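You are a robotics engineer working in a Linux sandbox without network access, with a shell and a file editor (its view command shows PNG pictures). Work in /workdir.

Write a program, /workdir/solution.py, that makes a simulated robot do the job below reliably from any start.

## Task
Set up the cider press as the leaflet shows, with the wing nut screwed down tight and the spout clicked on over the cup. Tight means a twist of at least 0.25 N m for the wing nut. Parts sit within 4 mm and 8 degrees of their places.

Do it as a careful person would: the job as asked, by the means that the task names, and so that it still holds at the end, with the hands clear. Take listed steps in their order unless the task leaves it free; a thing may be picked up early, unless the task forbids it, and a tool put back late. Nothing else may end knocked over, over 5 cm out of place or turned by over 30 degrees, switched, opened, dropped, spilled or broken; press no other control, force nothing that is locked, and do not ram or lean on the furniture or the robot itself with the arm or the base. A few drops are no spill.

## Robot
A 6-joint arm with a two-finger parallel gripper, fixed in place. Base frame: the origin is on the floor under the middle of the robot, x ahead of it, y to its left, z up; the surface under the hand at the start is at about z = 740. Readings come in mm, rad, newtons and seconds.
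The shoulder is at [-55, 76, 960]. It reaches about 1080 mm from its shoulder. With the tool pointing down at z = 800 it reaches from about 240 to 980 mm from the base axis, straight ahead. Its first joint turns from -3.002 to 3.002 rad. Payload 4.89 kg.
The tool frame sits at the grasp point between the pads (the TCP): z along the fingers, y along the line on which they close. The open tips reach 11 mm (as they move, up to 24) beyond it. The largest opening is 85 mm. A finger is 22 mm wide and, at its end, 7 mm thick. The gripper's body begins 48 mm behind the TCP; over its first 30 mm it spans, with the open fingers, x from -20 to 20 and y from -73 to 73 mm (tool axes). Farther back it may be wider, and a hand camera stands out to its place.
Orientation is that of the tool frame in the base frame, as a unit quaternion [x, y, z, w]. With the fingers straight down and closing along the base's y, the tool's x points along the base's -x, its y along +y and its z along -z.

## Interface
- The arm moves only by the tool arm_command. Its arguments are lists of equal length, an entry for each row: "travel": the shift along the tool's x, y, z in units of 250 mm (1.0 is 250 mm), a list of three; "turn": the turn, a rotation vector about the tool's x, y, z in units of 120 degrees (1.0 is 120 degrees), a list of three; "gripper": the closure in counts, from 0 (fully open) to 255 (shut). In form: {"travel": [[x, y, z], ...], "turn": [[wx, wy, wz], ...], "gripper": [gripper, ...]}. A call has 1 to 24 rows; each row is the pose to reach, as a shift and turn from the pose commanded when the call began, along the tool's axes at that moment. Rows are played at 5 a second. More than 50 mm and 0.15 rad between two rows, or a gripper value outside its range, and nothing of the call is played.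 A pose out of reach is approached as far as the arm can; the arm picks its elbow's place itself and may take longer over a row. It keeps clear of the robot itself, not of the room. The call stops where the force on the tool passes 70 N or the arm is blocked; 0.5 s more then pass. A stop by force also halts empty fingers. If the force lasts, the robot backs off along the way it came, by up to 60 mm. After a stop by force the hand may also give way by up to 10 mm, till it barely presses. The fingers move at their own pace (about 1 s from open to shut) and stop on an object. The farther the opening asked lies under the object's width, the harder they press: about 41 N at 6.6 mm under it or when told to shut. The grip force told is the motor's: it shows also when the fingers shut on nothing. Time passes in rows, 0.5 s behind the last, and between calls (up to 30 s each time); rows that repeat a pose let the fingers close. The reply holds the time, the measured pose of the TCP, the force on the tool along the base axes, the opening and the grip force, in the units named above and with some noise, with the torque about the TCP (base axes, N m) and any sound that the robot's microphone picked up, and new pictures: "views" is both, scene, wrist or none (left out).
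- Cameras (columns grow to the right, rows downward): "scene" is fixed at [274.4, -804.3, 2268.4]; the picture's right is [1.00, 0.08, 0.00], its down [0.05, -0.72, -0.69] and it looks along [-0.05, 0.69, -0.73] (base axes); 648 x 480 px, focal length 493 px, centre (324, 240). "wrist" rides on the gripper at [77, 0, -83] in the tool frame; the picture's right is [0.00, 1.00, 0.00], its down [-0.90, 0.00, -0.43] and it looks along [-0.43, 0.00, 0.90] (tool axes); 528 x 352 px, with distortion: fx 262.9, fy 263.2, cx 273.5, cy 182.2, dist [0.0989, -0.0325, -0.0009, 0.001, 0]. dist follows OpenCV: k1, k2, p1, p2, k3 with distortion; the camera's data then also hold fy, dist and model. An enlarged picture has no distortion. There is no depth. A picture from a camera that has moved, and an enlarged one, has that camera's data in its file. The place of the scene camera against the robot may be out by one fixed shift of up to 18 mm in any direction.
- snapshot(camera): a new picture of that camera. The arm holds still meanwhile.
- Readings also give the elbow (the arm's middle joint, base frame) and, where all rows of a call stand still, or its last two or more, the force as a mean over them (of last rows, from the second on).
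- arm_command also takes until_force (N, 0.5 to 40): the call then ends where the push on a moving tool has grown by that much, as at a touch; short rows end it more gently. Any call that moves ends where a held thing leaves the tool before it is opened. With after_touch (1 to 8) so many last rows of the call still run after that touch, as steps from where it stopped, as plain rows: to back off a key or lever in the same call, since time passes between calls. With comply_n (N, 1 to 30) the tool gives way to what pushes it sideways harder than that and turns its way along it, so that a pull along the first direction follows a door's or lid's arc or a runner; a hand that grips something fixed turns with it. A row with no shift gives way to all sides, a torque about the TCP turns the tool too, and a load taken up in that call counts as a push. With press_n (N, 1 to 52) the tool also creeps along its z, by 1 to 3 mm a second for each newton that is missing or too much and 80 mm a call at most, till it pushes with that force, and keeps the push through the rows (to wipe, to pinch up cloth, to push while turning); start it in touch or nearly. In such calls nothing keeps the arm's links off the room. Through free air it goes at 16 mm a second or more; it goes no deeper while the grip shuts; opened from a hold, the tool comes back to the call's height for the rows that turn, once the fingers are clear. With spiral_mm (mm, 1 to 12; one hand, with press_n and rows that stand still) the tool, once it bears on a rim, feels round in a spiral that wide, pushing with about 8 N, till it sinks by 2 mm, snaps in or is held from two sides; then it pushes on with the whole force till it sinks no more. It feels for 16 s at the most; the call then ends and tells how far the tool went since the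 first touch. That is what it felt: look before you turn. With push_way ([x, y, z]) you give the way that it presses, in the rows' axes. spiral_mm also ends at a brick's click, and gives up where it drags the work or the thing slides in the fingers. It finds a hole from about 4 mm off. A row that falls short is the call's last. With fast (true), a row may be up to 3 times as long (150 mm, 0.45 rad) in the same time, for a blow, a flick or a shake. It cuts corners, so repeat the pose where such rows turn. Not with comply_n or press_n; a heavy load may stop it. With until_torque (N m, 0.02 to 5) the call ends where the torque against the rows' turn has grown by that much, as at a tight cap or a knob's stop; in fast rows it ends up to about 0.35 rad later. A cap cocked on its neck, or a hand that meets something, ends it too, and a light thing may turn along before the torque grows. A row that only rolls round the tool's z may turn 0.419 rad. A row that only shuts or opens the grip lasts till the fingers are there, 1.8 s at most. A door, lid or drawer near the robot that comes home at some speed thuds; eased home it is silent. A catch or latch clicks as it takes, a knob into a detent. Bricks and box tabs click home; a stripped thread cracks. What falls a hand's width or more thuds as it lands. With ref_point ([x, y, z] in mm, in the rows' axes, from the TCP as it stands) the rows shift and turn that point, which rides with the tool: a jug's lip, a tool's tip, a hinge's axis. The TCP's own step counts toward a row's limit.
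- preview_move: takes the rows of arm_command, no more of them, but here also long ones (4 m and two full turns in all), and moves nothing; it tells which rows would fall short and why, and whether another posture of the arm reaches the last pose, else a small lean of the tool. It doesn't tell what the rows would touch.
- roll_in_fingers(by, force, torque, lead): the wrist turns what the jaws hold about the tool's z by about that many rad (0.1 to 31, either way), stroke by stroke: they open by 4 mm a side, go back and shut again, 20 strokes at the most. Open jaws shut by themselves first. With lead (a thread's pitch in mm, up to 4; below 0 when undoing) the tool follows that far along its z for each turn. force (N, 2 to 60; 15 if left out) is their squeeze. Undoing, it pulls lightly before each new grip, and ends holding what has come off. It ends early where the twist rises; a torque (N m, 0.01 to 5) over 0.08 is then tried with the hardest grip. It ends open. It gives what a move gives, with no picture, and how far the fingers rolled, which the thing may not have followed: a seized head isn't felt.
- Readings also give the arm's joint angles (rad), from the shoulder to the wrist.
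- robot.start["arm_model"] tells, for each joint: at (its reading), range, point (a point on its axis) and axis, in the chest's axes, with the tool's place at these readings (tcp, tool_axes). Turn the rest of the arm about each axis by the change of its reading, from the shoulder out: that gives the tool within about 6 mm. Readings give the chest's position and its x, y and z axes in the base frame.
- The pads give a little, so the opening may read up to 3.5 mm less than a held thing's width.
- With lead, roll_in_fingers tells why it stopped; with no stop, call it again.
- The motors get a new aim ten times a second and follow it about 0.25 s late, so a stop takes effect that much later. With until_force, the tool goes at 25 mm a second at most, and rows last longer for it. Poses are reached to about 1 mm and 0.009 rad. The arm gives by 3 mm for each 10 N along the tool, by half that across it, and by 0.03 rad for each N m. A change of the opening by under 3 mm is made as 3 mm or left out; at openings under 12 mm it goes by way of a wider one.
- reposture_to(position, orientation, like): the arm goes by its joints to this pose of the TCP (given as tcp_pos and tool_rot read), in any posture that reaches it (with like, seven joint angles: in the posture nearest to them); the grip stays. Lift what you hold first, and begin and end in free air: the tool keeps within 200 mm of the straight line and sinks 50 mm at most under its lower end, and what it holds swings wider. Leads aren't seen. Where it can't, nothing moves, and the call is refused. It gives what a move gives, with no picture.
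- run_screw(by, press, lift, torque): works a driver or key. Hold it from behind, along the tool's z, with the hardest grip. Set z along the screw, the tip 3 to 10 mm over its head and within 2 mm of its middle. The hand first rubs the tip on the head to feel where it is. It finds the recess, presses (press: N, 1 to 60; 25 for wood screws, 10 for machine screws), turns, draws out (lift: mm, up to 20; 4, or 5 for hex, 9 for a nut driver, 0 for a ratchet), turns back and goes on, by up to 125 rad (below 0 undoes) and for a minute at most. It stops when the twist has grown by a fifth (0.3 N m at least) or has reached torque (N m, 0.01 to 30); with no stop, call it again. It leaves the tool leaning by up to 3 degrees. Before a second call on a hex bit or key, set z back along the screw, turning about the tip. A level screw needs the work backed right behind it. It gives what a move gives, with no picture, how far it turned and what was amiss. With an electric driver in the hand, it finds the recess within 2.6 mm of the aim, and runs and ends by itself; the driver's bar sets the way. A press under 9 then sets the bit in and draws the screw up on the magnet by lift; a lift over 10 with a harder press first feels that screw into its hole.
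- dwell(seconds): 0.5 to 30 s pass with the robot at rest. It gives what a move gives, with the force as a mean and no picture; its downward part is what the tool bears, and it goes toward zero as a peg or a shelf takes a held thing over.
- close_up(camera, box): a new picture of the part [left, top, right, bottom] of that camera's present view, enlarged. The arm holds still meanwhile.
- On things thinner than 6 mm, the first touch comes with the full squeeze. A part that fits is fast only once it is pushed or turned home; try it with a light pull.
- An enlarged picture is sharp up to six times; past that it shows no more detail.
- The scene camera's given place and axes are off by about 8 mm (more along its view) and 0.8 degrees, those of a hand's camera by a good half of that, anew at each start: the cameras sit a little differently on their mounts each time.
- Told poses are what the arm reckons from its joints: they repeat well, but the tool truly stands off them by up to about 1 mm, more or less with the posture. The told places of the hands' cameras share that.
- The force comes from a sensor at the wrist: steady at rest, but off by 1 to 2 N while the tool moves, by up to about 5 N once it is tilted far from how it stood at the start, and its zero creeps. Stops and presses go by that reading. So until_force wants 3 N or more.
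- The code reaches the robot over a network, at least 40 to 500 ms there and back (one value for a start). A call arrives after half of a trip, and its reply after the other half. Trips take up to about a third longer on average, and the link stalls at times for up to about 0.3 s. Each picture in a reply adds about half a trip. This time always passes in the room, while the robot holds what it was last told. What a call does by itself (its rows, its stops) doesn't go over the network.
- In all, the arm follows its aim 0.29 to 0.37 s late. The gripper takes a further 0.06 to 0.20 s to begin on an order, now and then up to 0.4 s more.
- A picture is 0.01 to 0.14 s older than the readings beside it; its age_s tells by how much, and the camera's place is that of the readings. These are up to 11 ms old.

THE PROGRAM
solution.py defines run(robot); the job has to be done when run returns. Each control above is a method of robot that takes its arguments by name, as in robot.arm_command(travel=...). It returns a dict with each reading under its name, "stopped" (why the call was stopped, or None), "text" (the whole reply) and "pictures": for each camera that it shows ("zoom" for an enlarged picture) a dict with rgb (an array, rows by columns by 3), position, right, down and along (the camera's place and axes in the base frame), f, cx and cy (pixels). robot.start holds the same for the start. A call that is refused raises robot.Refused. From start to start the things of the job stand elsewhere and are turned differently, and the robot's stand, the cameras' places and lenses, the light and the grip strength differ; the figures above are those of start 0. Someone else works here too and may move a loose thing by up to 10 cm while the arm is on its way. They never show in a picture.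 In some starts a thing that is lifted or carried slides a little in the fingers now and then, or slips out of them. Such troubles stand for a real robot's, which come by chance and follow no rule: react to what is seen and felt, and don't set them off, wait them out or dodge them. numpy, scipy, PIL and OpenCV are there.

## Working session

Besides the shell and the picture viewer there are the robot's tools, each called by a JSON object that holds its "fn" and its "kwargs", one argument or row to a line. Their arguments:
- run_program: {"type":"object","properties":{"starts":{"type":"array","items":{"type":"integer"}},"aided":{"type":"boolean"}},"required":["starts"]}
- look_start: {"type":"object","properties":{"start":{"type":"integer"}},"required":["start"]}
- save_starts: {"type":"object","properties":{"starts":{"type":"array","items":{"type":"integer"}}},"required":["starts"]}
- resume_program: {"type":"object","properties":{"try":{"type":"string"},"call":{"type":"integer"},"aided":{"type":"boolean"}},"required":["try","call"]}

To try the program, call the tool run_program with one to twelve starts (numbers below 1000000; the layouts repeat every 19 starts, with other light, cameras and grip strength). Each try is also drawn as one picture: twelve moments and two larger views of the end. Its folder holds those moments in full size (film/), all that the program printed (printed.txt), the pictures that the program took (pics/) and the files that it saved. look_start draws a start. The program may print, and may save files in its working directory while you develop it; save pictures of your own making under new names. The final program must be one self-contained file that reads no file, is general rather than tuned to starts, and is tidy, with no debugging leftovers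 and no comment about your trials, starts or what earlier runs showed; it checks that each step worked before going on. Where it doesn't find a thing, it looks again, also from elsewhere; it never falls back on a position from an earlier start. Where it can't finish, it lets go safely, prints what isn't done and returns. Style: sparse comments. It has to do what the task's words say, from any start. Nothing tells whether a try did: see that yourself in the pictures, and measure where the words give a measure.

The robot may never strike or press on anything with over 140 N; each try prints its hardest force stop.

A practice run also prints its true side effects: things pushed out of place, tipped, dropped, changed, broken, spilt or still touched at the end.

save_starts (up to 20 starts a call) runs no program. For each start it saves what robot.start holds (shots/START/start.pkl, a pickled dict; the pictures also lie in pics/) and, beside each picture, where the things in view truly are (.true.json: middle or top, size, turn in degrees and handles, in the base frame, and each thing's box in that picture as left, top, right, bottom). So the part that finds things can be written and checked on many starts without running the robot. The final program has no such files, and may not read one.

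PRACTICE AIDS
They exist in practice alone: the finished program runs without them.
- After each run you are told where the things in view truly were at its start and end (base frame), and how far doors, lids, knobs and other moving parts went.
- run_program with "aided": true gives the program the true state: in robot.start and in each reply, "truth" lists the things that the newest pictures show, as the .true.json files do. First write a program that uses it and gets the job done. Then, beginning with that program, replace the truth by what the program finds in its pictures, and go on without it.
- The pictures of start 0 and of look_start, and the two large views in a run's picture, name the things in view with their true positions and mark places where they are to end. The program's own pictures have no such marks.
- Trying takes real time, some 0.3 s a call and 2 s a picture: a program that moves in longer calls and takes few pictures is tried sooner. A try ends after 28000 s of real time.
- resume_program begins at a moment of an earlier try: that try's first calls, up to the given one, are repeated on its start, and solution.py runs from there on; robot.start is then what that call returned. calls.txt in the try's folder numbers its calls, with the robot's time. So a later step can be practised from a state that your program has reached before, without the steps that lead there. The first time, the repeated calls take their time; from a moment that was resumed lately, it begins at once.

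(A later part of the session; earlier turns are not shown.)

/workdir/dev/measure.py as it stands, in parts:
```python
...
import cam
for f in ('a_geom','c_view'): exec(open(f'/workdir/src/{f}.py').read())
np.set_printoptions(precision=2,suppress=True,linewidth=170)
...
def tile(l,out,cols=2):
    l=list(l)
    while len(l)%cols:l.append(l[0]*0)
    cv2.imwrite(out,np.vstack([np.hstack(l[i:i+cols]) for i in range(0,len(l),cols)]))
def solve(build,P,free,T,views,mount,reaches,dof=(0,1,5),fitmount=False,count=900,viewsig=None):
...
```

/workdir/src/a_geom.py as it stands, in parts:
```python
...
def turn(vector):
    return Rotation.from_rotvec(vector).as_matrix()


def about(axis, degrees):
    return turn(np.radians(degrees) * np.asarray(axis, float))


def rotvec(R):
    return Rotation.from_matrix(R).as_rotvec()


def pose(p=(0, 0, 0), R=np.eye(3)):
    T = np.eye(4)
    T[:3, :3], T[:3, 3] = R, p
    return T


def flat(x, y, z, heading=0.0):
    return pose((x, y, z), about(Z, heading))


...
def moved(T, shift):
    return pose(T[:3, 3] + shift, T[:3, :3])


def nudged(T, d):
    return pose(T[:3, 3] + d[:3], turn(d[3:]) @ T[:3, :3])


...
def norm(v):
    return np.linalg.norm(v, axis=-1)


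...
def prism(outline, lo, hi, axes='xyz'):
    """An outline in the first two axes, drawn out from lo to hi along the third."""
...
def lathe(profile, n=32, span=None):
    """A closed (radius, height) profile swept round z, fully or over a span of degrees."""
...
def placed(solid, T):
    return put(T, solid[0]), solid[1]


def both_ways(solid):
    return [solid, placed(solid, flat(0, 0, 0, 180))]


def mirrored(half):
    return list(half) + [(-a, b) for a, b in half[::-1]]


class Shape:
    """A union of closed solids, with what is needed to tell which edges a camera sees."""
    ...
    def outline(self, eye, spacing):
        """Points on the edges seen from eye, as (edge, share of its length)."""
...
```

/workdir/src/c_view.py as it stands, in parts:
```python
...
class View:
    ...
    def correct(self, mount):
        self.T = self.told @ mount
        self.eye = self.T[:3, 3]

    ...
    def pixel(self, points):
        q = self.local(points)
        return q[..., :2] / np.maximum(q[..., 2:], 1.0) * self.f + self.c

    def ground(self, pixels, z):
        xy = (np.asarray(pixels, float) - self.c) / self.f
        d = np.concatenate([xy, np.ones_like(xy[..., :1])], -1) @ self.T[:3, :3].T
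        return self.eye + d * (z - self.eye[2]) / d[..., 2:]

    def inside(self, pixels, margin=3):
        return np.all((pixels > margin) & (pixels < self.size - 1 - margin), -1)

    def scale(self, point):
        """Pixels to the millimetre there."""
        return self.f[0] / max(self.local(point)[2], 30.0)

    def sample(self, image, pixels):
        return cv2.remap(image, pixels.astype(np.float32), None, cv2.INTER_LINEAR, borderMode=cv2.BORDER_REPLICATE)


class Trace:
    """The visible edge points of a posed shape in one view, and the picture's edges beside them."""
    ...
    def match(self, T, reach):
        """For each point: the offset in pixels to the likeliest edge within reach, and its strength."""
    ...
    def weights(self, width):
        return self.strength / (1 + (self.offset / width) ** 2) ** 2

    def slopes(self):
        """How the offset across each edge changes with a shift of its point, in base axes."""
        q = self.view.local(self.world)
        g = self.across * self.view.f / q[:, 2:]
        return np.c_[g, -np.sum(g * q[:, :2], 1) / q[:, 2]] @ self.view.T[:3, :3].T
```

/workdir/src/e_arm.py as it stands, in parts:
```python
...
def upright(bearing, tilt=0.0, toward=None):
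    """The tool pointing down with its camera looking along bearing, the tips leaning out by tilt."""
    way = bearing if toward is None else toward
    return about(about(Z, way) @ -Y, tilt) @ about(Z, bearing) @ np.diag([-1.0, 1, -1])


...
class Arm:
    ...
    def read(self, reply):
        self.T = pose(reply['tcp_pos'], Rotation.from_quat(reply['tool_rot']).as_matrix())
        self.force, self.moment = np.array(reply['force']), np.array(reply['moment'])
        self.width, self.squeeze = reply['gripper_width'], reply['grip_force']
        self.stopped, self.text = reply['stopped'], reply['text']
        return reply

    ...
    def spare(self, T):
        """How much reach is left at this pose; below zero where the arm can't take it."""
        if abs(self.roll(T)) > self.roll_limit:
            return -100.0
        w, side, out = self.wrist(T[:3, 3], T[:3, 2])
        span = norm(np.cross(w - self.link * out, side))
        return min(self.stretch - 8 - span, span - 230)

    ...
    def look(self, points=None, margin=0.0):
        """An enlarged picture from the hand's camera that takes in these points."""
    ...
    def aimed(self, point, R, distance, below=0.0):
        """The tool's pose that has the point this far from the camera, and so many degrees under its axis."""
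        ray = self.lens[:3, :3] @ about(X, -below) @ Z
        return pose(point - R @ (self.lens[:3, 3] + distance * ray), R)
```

View /workdir/pics/b.png

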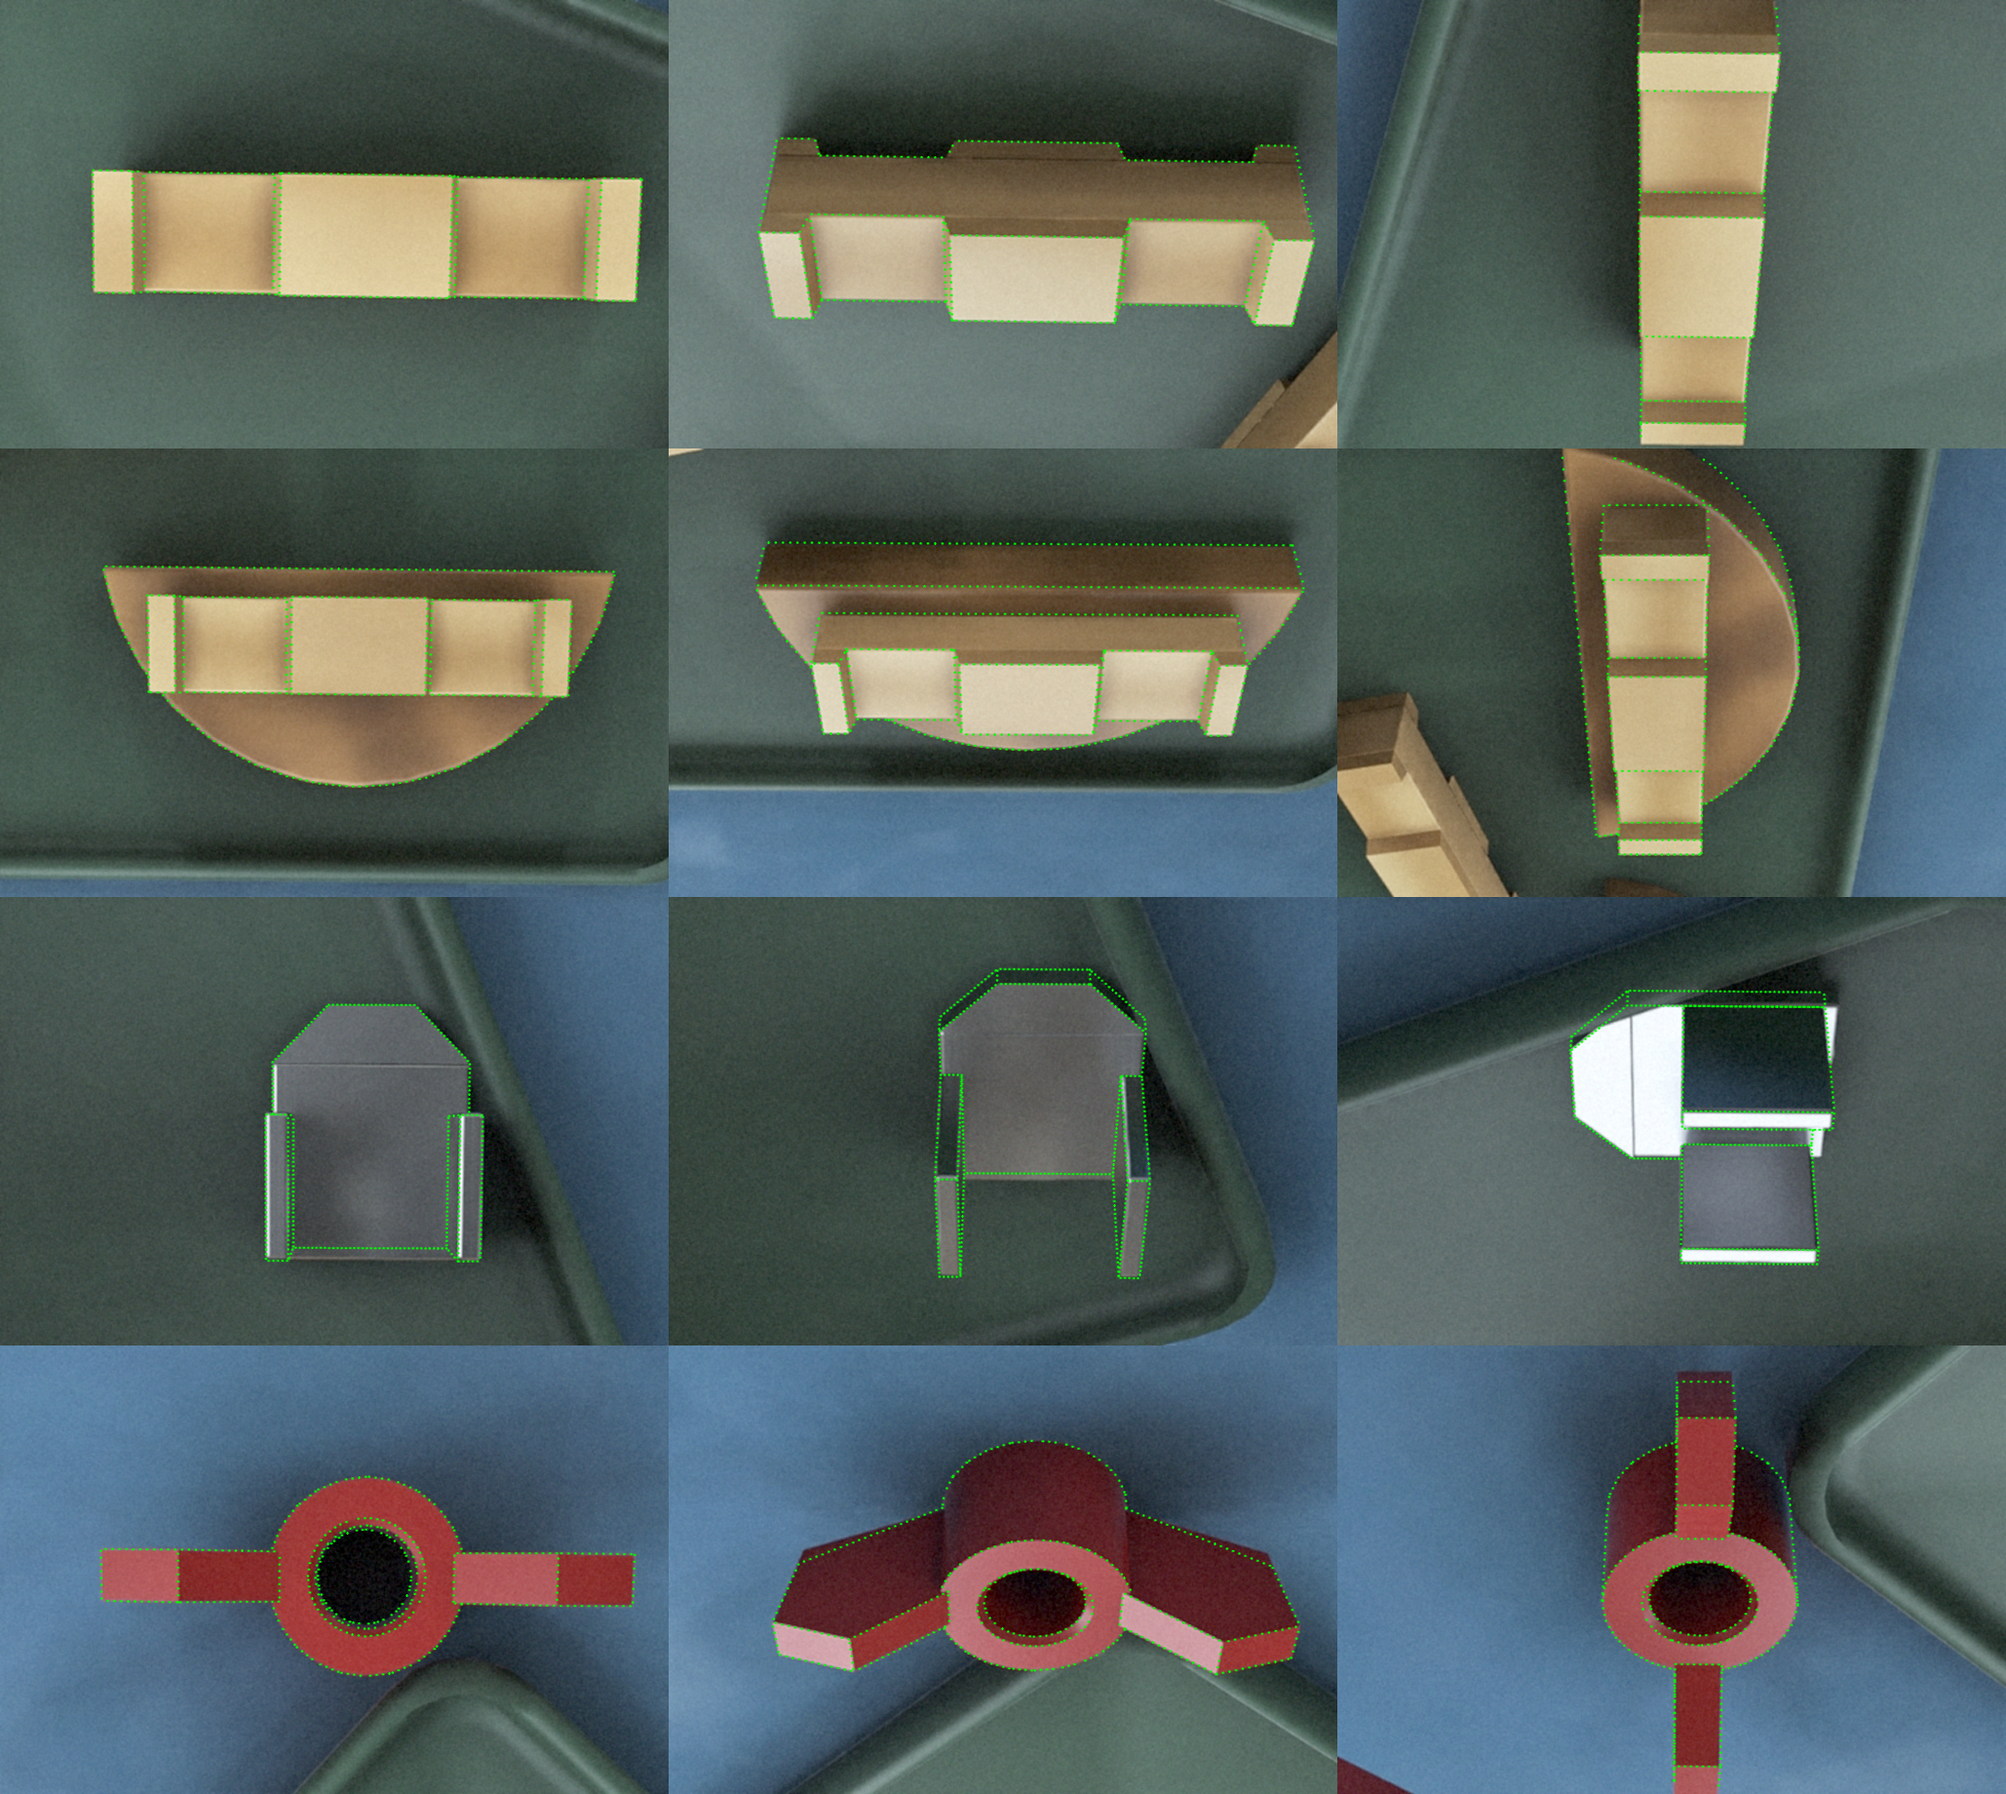

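View /workdir/pics/a.png

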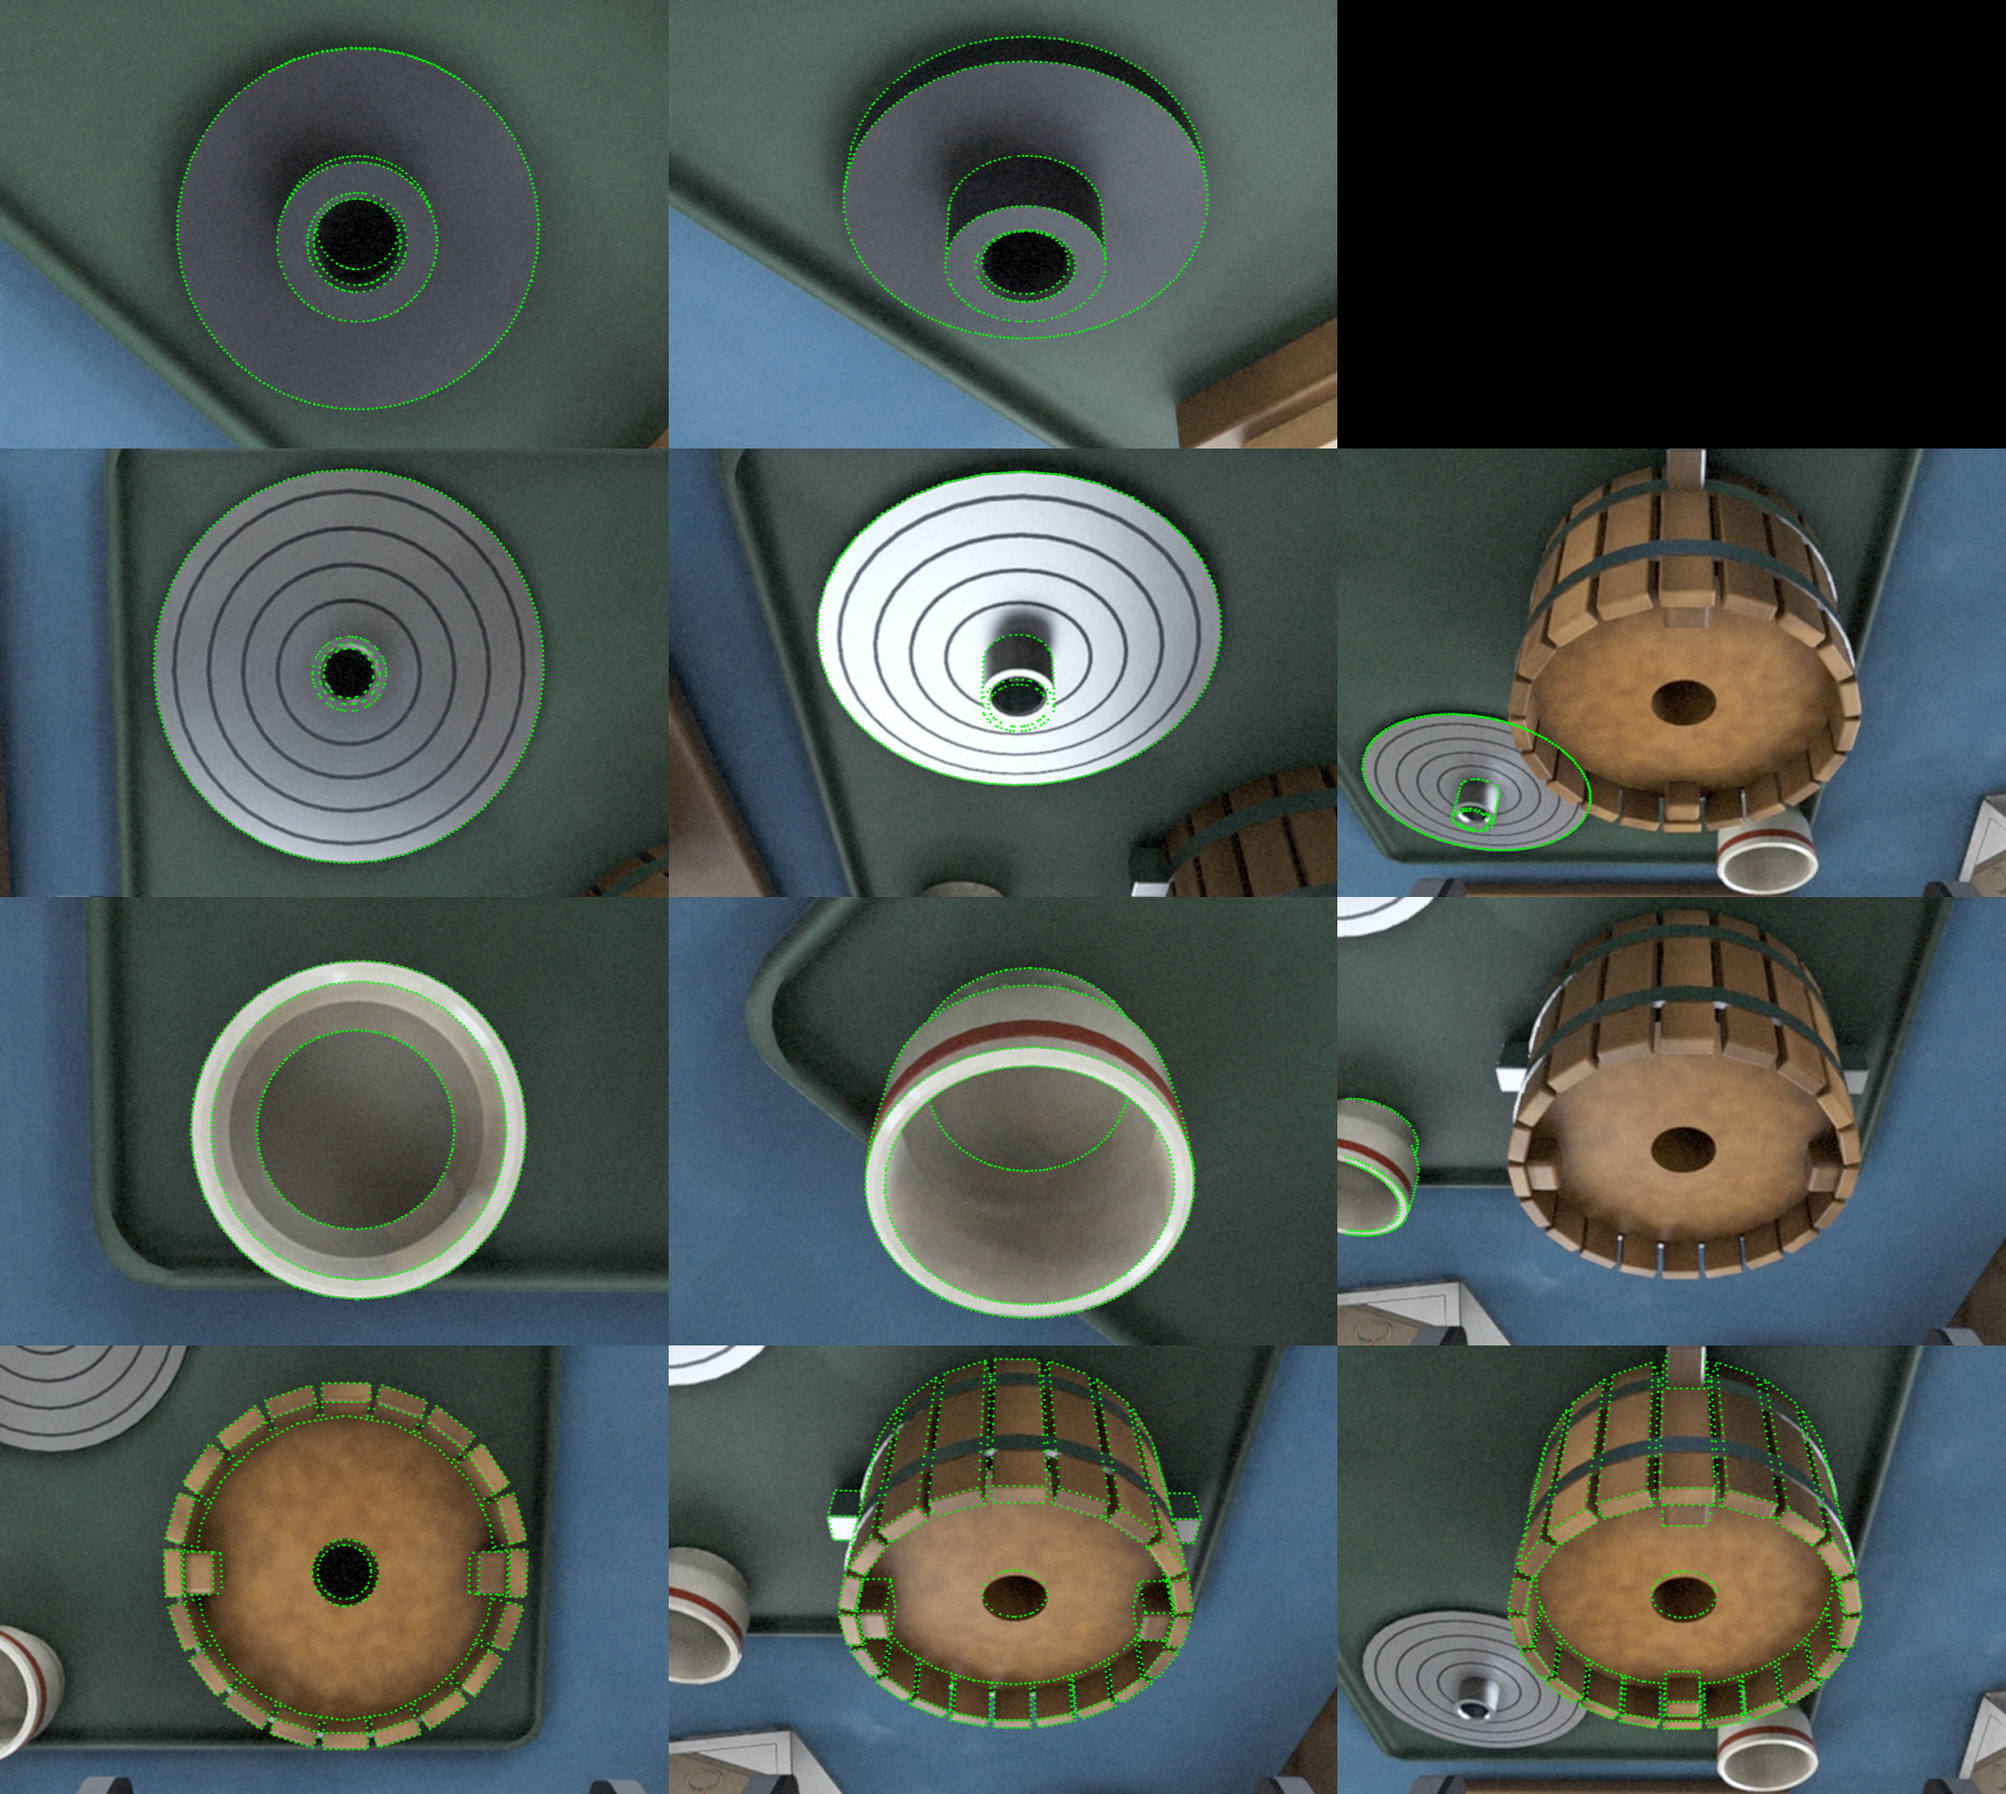

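```bash
cd /workdir; cat shots/*/pics/*.true.json | python3 -c "
import sys,re,json
s=sys.stdin.read(); d=json.JSONDecoder(); i=0; seen={}
while i<len(s):
    o,i=d.raw_decode(s,i)
    while i<len(s) and s[i].isspace(): i+=1
    for t in o['things']: seen.setdefault((t['name'],tuple(t['size'])),[]).append((t['centre'],t['yaw']))
for k,v in seen.items():
    if 'tray' in k[0] or 'leaf' in k[0] or len(v)<15: print(k,len(v),v[:4])
"
cat > src/b_parts.py <<'E'

# ---------------------------------------------------------------- the press and its parts (mm)

def notched(length, top):
    return [(13, top), (14, top - 4), (34, top - 4), (35.1, top), (length, top)]


def hubbed(radius, thickness, hub):
    return Shape(lathe([(7.7, 0), (radius, 0), (radius, thickness), (hub, thickness), (hub, 20), (8.7, 20), (7.7, 19)], 32))


def tray_shape(a, b):
    def ring(inset):
        r = 18 - inset
        return [(sx * (a - 18) + r * np.cos(t), sy * (b - 18) + r * np.sin(t))
                for k, (sx, sy) in enumerate(((1, 1), (-1, 1), (-1, -1), (1, -1)))
                for t in np.radians(90 * k + np.linspace(0, 90, 5))]
    rings = [[(x, y, z) for x, y in ring(inset)] for inset, z in ((3, 0), (0, 10), (2, 14), (6, 14), (10, 6))]
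    n = len(rings[0])
    faces = [[k * n + i, k * n + (i + 1) % n, (k + 1) * n + (i + 1) % n, (k + 1) * n + i] for k in range(4) for i in range(n)]
    return Shape((np.vstack(rings), faces + [list(range(n))[::-1], list(range(4 * n, 5 * n))]))


POST_TOP = 223.4
RING_Y = -124.2
ARC = np.radians(np.linspace(9, 171, 19))
SHAPES = {
    'stand': Shape(
        box(-90, 90, -158, 90, 0, 13),
        lathe([(78, 67), (82.3, 67), (82.3, 83.1), (78, 83.1)], 30, (-78.75, 258.75)),
        lathe([(0.01, 62), (80.6, 62), (80.6, 67.1), (0.01, 67.1)]),
        lathe([(0.01, 67), (7, 67), (7, 218.8), (4.55, POST_TOP), (0.01, POST_TOP)], 16),
        placed(lathe([(23, 13), (28.2, 13), (28.2, 17.3), (24.2, 17.3), (23, 15.5)], 24), flat(0, RING_Y, 0)),
        prism(mirrored([(17.9, 57.8), (17.9, 77.4), (14.95, 77.4), (14.95, 63.2)]), -94.2, -79, 'xzy'),
        *[solid for k in (1, -1) for solid in both_ways(
            prism([(13.1 * k, 67), (13.1 * k, 83), (9.5 * k, 83), (7.15 * k, 79), (7.15 * k, 67)], 66, 78, 'yzx'))]),
    'drain plate': hubbed(62.4, 4, 10.5),
    'basket': Shape(
        *[placed(box(54.1, 59.9, -7.7, 7.7, 0, 75), flat(0, 0, 0, 18 * i)) for i in range(20)],
        lathe([(12, 1), (54.1, 1), (54.1, 56.3), (12, 56.3)], 20),
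        *both_ways(box(44.6, 54.1, -7, 7, 56, 72.2)), *both_ways(box(59.9, 74, -6.1, 6.1, 2.8, 19.6))),
    'half board': Shape(
        prism(52.5 * np.c_[np.cos(ARC), np.sin(ARC)], 0, 13.6),
        prism(mirrored(notched(40.25, 28) + [(40.25, 13.6)]), 14.9, 33.05, 'xzy')),
    'block': Shape(prism(mirrored(notched(41.15, 22) + [(x, 22 - z) for x, z in notched(41.15, 22)[::-1]]),
                         -9.08, 9.08, 'xzy')),
    'pressure plate': hubbed(33.1, 7, 14.05),
    'wing nut': Shape(
        lathe([(7.4, 0), (14.15, 0), (14.15, 20), (8.5, 20), (7.4, 18.9)], 24),
        *both_ways(prism([(12.5, 2.4), (34.8, 13), (37.2, 26), (26.1, 29), (12.5, 20)], -3.55, 3.55, 'xzy'))),
    'cup': Shape(lathe([(0.01, 0), (22, 0), (22, 7.4), (26.6, 16.5), (27.6, 31), (27.65, 40), (24.5, 40),
                        (19.1, 4.9), (0.01, 4.9)], 28)),
    'spout': Shape(prism(mirrored([(6.1, -17.4), (14, -9.4), (14, 18)]), 0, 3.1),
                   box(11.1, 14, -1.9, 17, 3.1, 24), box(-14, -11.1, -1.9, 17, 3.1, 24)),
    'left tray': tray_shape(145, 135),
    'right tray': tray_shape(145, 125),
}
# The turn after which a thing looks the same again; 0 for round ones.
PERIOD = {'stand': 360, 'drain plate': 0, 'basket': 180, 'half board': 360, 'block': 180, 'pressure plate': 0,
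          'wing nut': 180, 'cup': 0, 'spout': 360, 'left tray': 180, 'right tray': 180}

E
cat > src/d_fit.py <<'E'

def agreement(trace, T):
    """For each point of a trace, how well an edge in the picture bears it out (0 to 1)."""
    width = max(0.8, 0.3 * trace.view.scale(T[:3, 3]))
    trace.match(T, 2 * width)
    return trace.strength * np.exp(-0.5 * (trace.offset / width) ** 2)


def fit(shape, T, views, reaches, spread, axes=np.eye(3), blockers=(), count=350, belief=None):
    """Moves a shape onto the edges in the views. reaches: how far to look in each round (mm);
    spread: how far it may be from belief, in mm and degrees along axes. Returns pose and score."""
    belief = T if belief is None else belief
    frame = np.kron(np.eye(2), axes)
    sigma = np.maximum(np.r_[spread[:3], np.radians(spread[3:])], 1e-5)
    prior = frame @ np.diag(sigma ** -2) @ frame.T
    traced = None
    for reach in reaches:
        if traced is None or norm(put(T, shape.v) - put(traced, shape.v)).max() > 2.5:
            traces, traced = [Trace(view, shape, T, blockers, count) for view in views], T
            traces = [t for t in traces if len(t.points) > 12]
            if not traces:
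                return T, 0.0
        A = prior.copy()
        b = -prior @ np.r_[T[:3, 3] - belief[:3, 3], rotvec(T[:3, :3] @ belief[:3, :3].T)]
        for t in traces:
            pixels = max(1.5, reach * t.view.scale(T[:3, 3]))
            t.match(T, pixels)
            g = t.slopes()
            J = np.c_[g, np.cross(t.world - T[:3, 3], g)]
            w = t.weights(max(0.8, pixels / 2)) * min(1, 80 / len(g)) / max(1, pixels / 3) ** 2
            A += J.T @ (J * w[:, None])
            b += J.T @ (w * t.offset)
        T = nudged(T, np.linalg.solve(A, b))
    return T, float(np.concatenate([agreement(t, T) for t in traces]).mean())


class Plan:
    """A view redrawn as seen from straight above, level by level, as maps of edge direction."""
    BINS = 12

    def __init__(self, view, z, cell, around=None, extent=900):
        self.view, self.z, self.cell, self.maps = view, z, cell, {}
        w, h = view.size
        corners = view.ground([(0, 0), (w, 0), (w, h), (0, h)], z)[:, :2]
        middle = view.ground((w / 2, h / 2), z) if around is None else np.r_[around[:2], z]
        self.lo = np.maximum(corners.min(0), middle[:2] - extent)
        hi = np.maximum(np.minimum(corners.max(0), middle[:2] + extent), self.lo + 4 * cell)
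        self.grid = np.stack(np.meshgrid(*[np.arange(a, b, cell) for a, b in zip(self.lo, hi)]), -1)
        blur = 0.4 * cell * view.scale(middle)
        self.tone = cv2.GaussianBlur(view.tone, (0, 0), blur) if blur > 0.8 else view.tone

    def edges(self, level):
        if level not in self.maps:
            at = self.view.pixel(np.dstack([self.grid, np.full(self.grid.shape[:2], self.z + level)]))
            image = self.view.sample(self.tone, at)
            gx, gy = (cv2.Sobel(image, cv2.CV_32F, *d, scale=1 / 8) for d in ((1, 0), (0, 1)))
            a, b = np.sum(gx * gx - gy * gy, 2), np.sum(2 * gx * gy, 2)
            power = np.hypot(a, b) + 1e-9
            size = np.sqrt(power)
            ridge = np.clip(1.6 * size / (cv2.dilate(size, np.ones((5, 5))) + 1e-6) - 0.45, 0, 1)
            strength = np.clip((size - 0.012) / 0.07, 0, 1) ** 0.5 * ridge * self.view.inside(at)
            maps = []
            for angle in np.arange(self.BINS) * 2 * np.pi / self.BINS:
                m = strength * np.maximum((a * np.cos(angle) + b * np.sin(angle)) / power, 0) ** 3
                m = cv2.dilate(m.astype(np.float32), np.ones((3, 3)))
                maps.append((200 * m).astype(np.uint8))
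            self.maps[level] = maps
        return self.maps[level]

    def candidates(self, shape, period, count, rest=np.eye(4), headings=None):
        """The best places for a shape that stands at this height, by its edges as seen from above."""
        eye = put(inv(rest), put(rest, shape.middle) + [0.3, 0.2, 3000])
        points, ways = shape.on(*shape.outline(eye, max(2 * self.cell, shape.radius / 14)))
        points, ways = put(rest, points), ways @ rest[:3, :3].T
        keep = np.flatnonzero(np.abs(ways[:, 2]) < 0.7)
        keep = keep[np.linspace(0, len(keep) - 1, min(len(keep), 160)).astype(int)]
        points, ways = points[keep], ways[keep]
        middle = put(rest, shape.middle) * [1, 1, 0]
        points = points - middle
        pad = int(norm(points[:, :2]).max() / self.cell) + 2
        levels = (np.round(points[:, 2] / 4) * 4).astype(int)
        maps = {k: [np.pad(m, pad) for m in self.edges(k)] for k in set(levels)}
        h, w = self.grid.shape[:2]
        best, best_heading = np.zeros((h, w), np.uint16), np.zeros((h, w))
        if headings is None:
            headings = np.linspace(0, period, max(1, int(np.radians(period) * pad / 2.5)), endpoint=False)
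        for angle in headings:
            R = about(Z, angle)
            cells = np.round(points @ R.T / self.cell).astype(int) + pad
            d = ways @ R.T
            bins = np.round((np.arctan2(d[:, 1], d[:, 0]) / np.pi + 0.5) * self.BINS).astype(int) % self.BINS
            total = np.zeros((h, w), np.uint16)
            for (i, j, _), level, k in zip(cells, levels, bins):
                total += maps[level][k][j:j + h, i:i + w]
            best_heading[total > best] = angle
            np.maximum(best, total, out=best)
        smooth = cv2.GaussianBlur(best.astype(np.float32), (0, 0), 0.7) + best
        found = []
        for _ in range(count):
            j, i = np.unravel_index(smooth.argmax(), smooth.shape)
            T = flat(*self.grid[j, i], self.z, best_heading[j, i]) @ pose(-middle) @ rest
            found.append((T, best[j, i] / 200 / len(points)))
            cv2.circle(smooth, (int(i), int(j)), max(3, pad // 4), 0, -1)
        return found


def fit_mount(shape, T, views, mount):
    """Finds how the camera really sits on the hand, and the pose of a level shape seen in all views."""
    sigma = np.r_[[1e3, 1e3, 5], [1e-5, 1e-5, 10], [6] * 3, np.radians([0.6] * 3)]
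    marks = [(view, seen, shape.v[::max(1, len(shape.v) // 60)]) for view, seen in views]
    start = T

    def step(rows):
        nonlocal T, mount
        A = np.diag(sigma ** -2.0)
        b = -A @ np.r_[T[:3, 3] - start[:3, 3], 0, 0, 0, mount[:3, 3], rotvec(mount[:3, :3])]
        for view, world, g, offset, w in rows:
            local = g @ view.T[:3, :3]
            J = np.c_[g, np.cross(world - T[:3, 3], g), -local, -np.cross(view.local(world), local)]
            A += J.T @ (J * w[:, None])
            b += J.T @ (w * offset)
        d = np.linalg.solve(A, b)
        T, mount = nudged(T, d[:6]), mount @ pose(d[6:9], turn(d[9:]))
        for view, _ in views:
            view.correct(mount)

    local = [view.local(put(seen, points)) for view, seen, points in marks]
    for _ in range(4):
        rows = []
        for (view, _, points), q in zip(marks, local):
            world = put(T, points)
            miss = q - view.local(world)
            for k, weight in enumerate((1, 1, 0.3)):
                g = np.tile(view.T[:3, k], (len(world), 1))
                rows.append((view, world, g, miss[:, k], np.full(len(world), 0.1 * weight)))
        step(rows)
    traces = [Trace(view, shape, T, count=700) for view, _ in views]
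    for reach in (2, 2, 1.5, 1.5, 1, 1, 1, 0.8, 0.8, 0.8):
        rows = []
        for t in traces:
            pixels = max(1.5, reach * t.view.scale(T[:3, 3]))
            t.match(T, pixels)
            rows.append((t.view, t.world, t.slopes(), t.offset, t.weights(max(0.8, pixels / 2)) * 80 / len(t.world)))
        step(rows)
    return T, mount, [float(agreement(t, T).mean()) for t in traces]

E
cat > solution.py <<'E'
for f in ('a_geom','b_parts','c_view','d_fit','e_arm'): exec(open(f'/workdir/src/{f}.py').read())
import json
np.set_printoptions(precision=3,suppress=True,linewidth=170)
def run(robot):
    a=Arm(robot)
    json.dump(robot.start['truth'],open('truth.json','w'))
    st=[t for t in robot.start['truth'] if 'stand' in t['name']][0]
    S=flat(*st['centre'][:2],740,-45)@flat(0,34,0)
    def to(T,safe=1040):
        up=lambda T:moved(T,Z*max(0,safe-T[2,3]))
        if a.spare(T)<0: print('spare',a.spare(T))
        a.go(up(a.T),up(T),T)
    to(pose([560,200,1230],upright(20,-12))); a.look()
    corners=put(S,[[x,y,z] for x in(-90,90) for y in(-158,90) for z in (0,80)]+[[0,0,224]])
    for b,t,d in ((-45,0,330),(135,0,330),(45,28,330),(0,-15,380)):
        to(a.aimed(put(S,[0,-15,90]),upright(b,t),d,-8)); a.look(corners,8)
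    for cx in (-285,310):
        T=a.aimed(put(S,[cx,-50,0]),upright(45,0),470,-18); to(T)
        for y0,y1 in((-250,-10),(-100,140)):
            a.look(put(S,[[cx+s*215,y,10] for s in(-1,1) for y in (y0,y1)]))
    nut=[t for t in robot.start['truth'] if 'nut' in t['name']]
    if nut:
        p=np.array(nut[0]['centre']); to(a.aimed(p,upright(0,15),230,0)); a.look([p],55)
E
```

```text
('painted tray', (290.0, 270.0, 14.0)) 38 [([412.0, 504.0, 747.0], -45.0), ([412.0, 504.0, 747.0], -45.0), ([801.0, 186.0, 747.0], -45.0), ([801.0, 186.0, 747.0], -45.0)]
('coffee jug', (129.0, 90.0, 150.0)) 2 [([337.0, 973.0, 975.0], 45.0), ([337.0, 973.0, 975.0], 45.0)]
```

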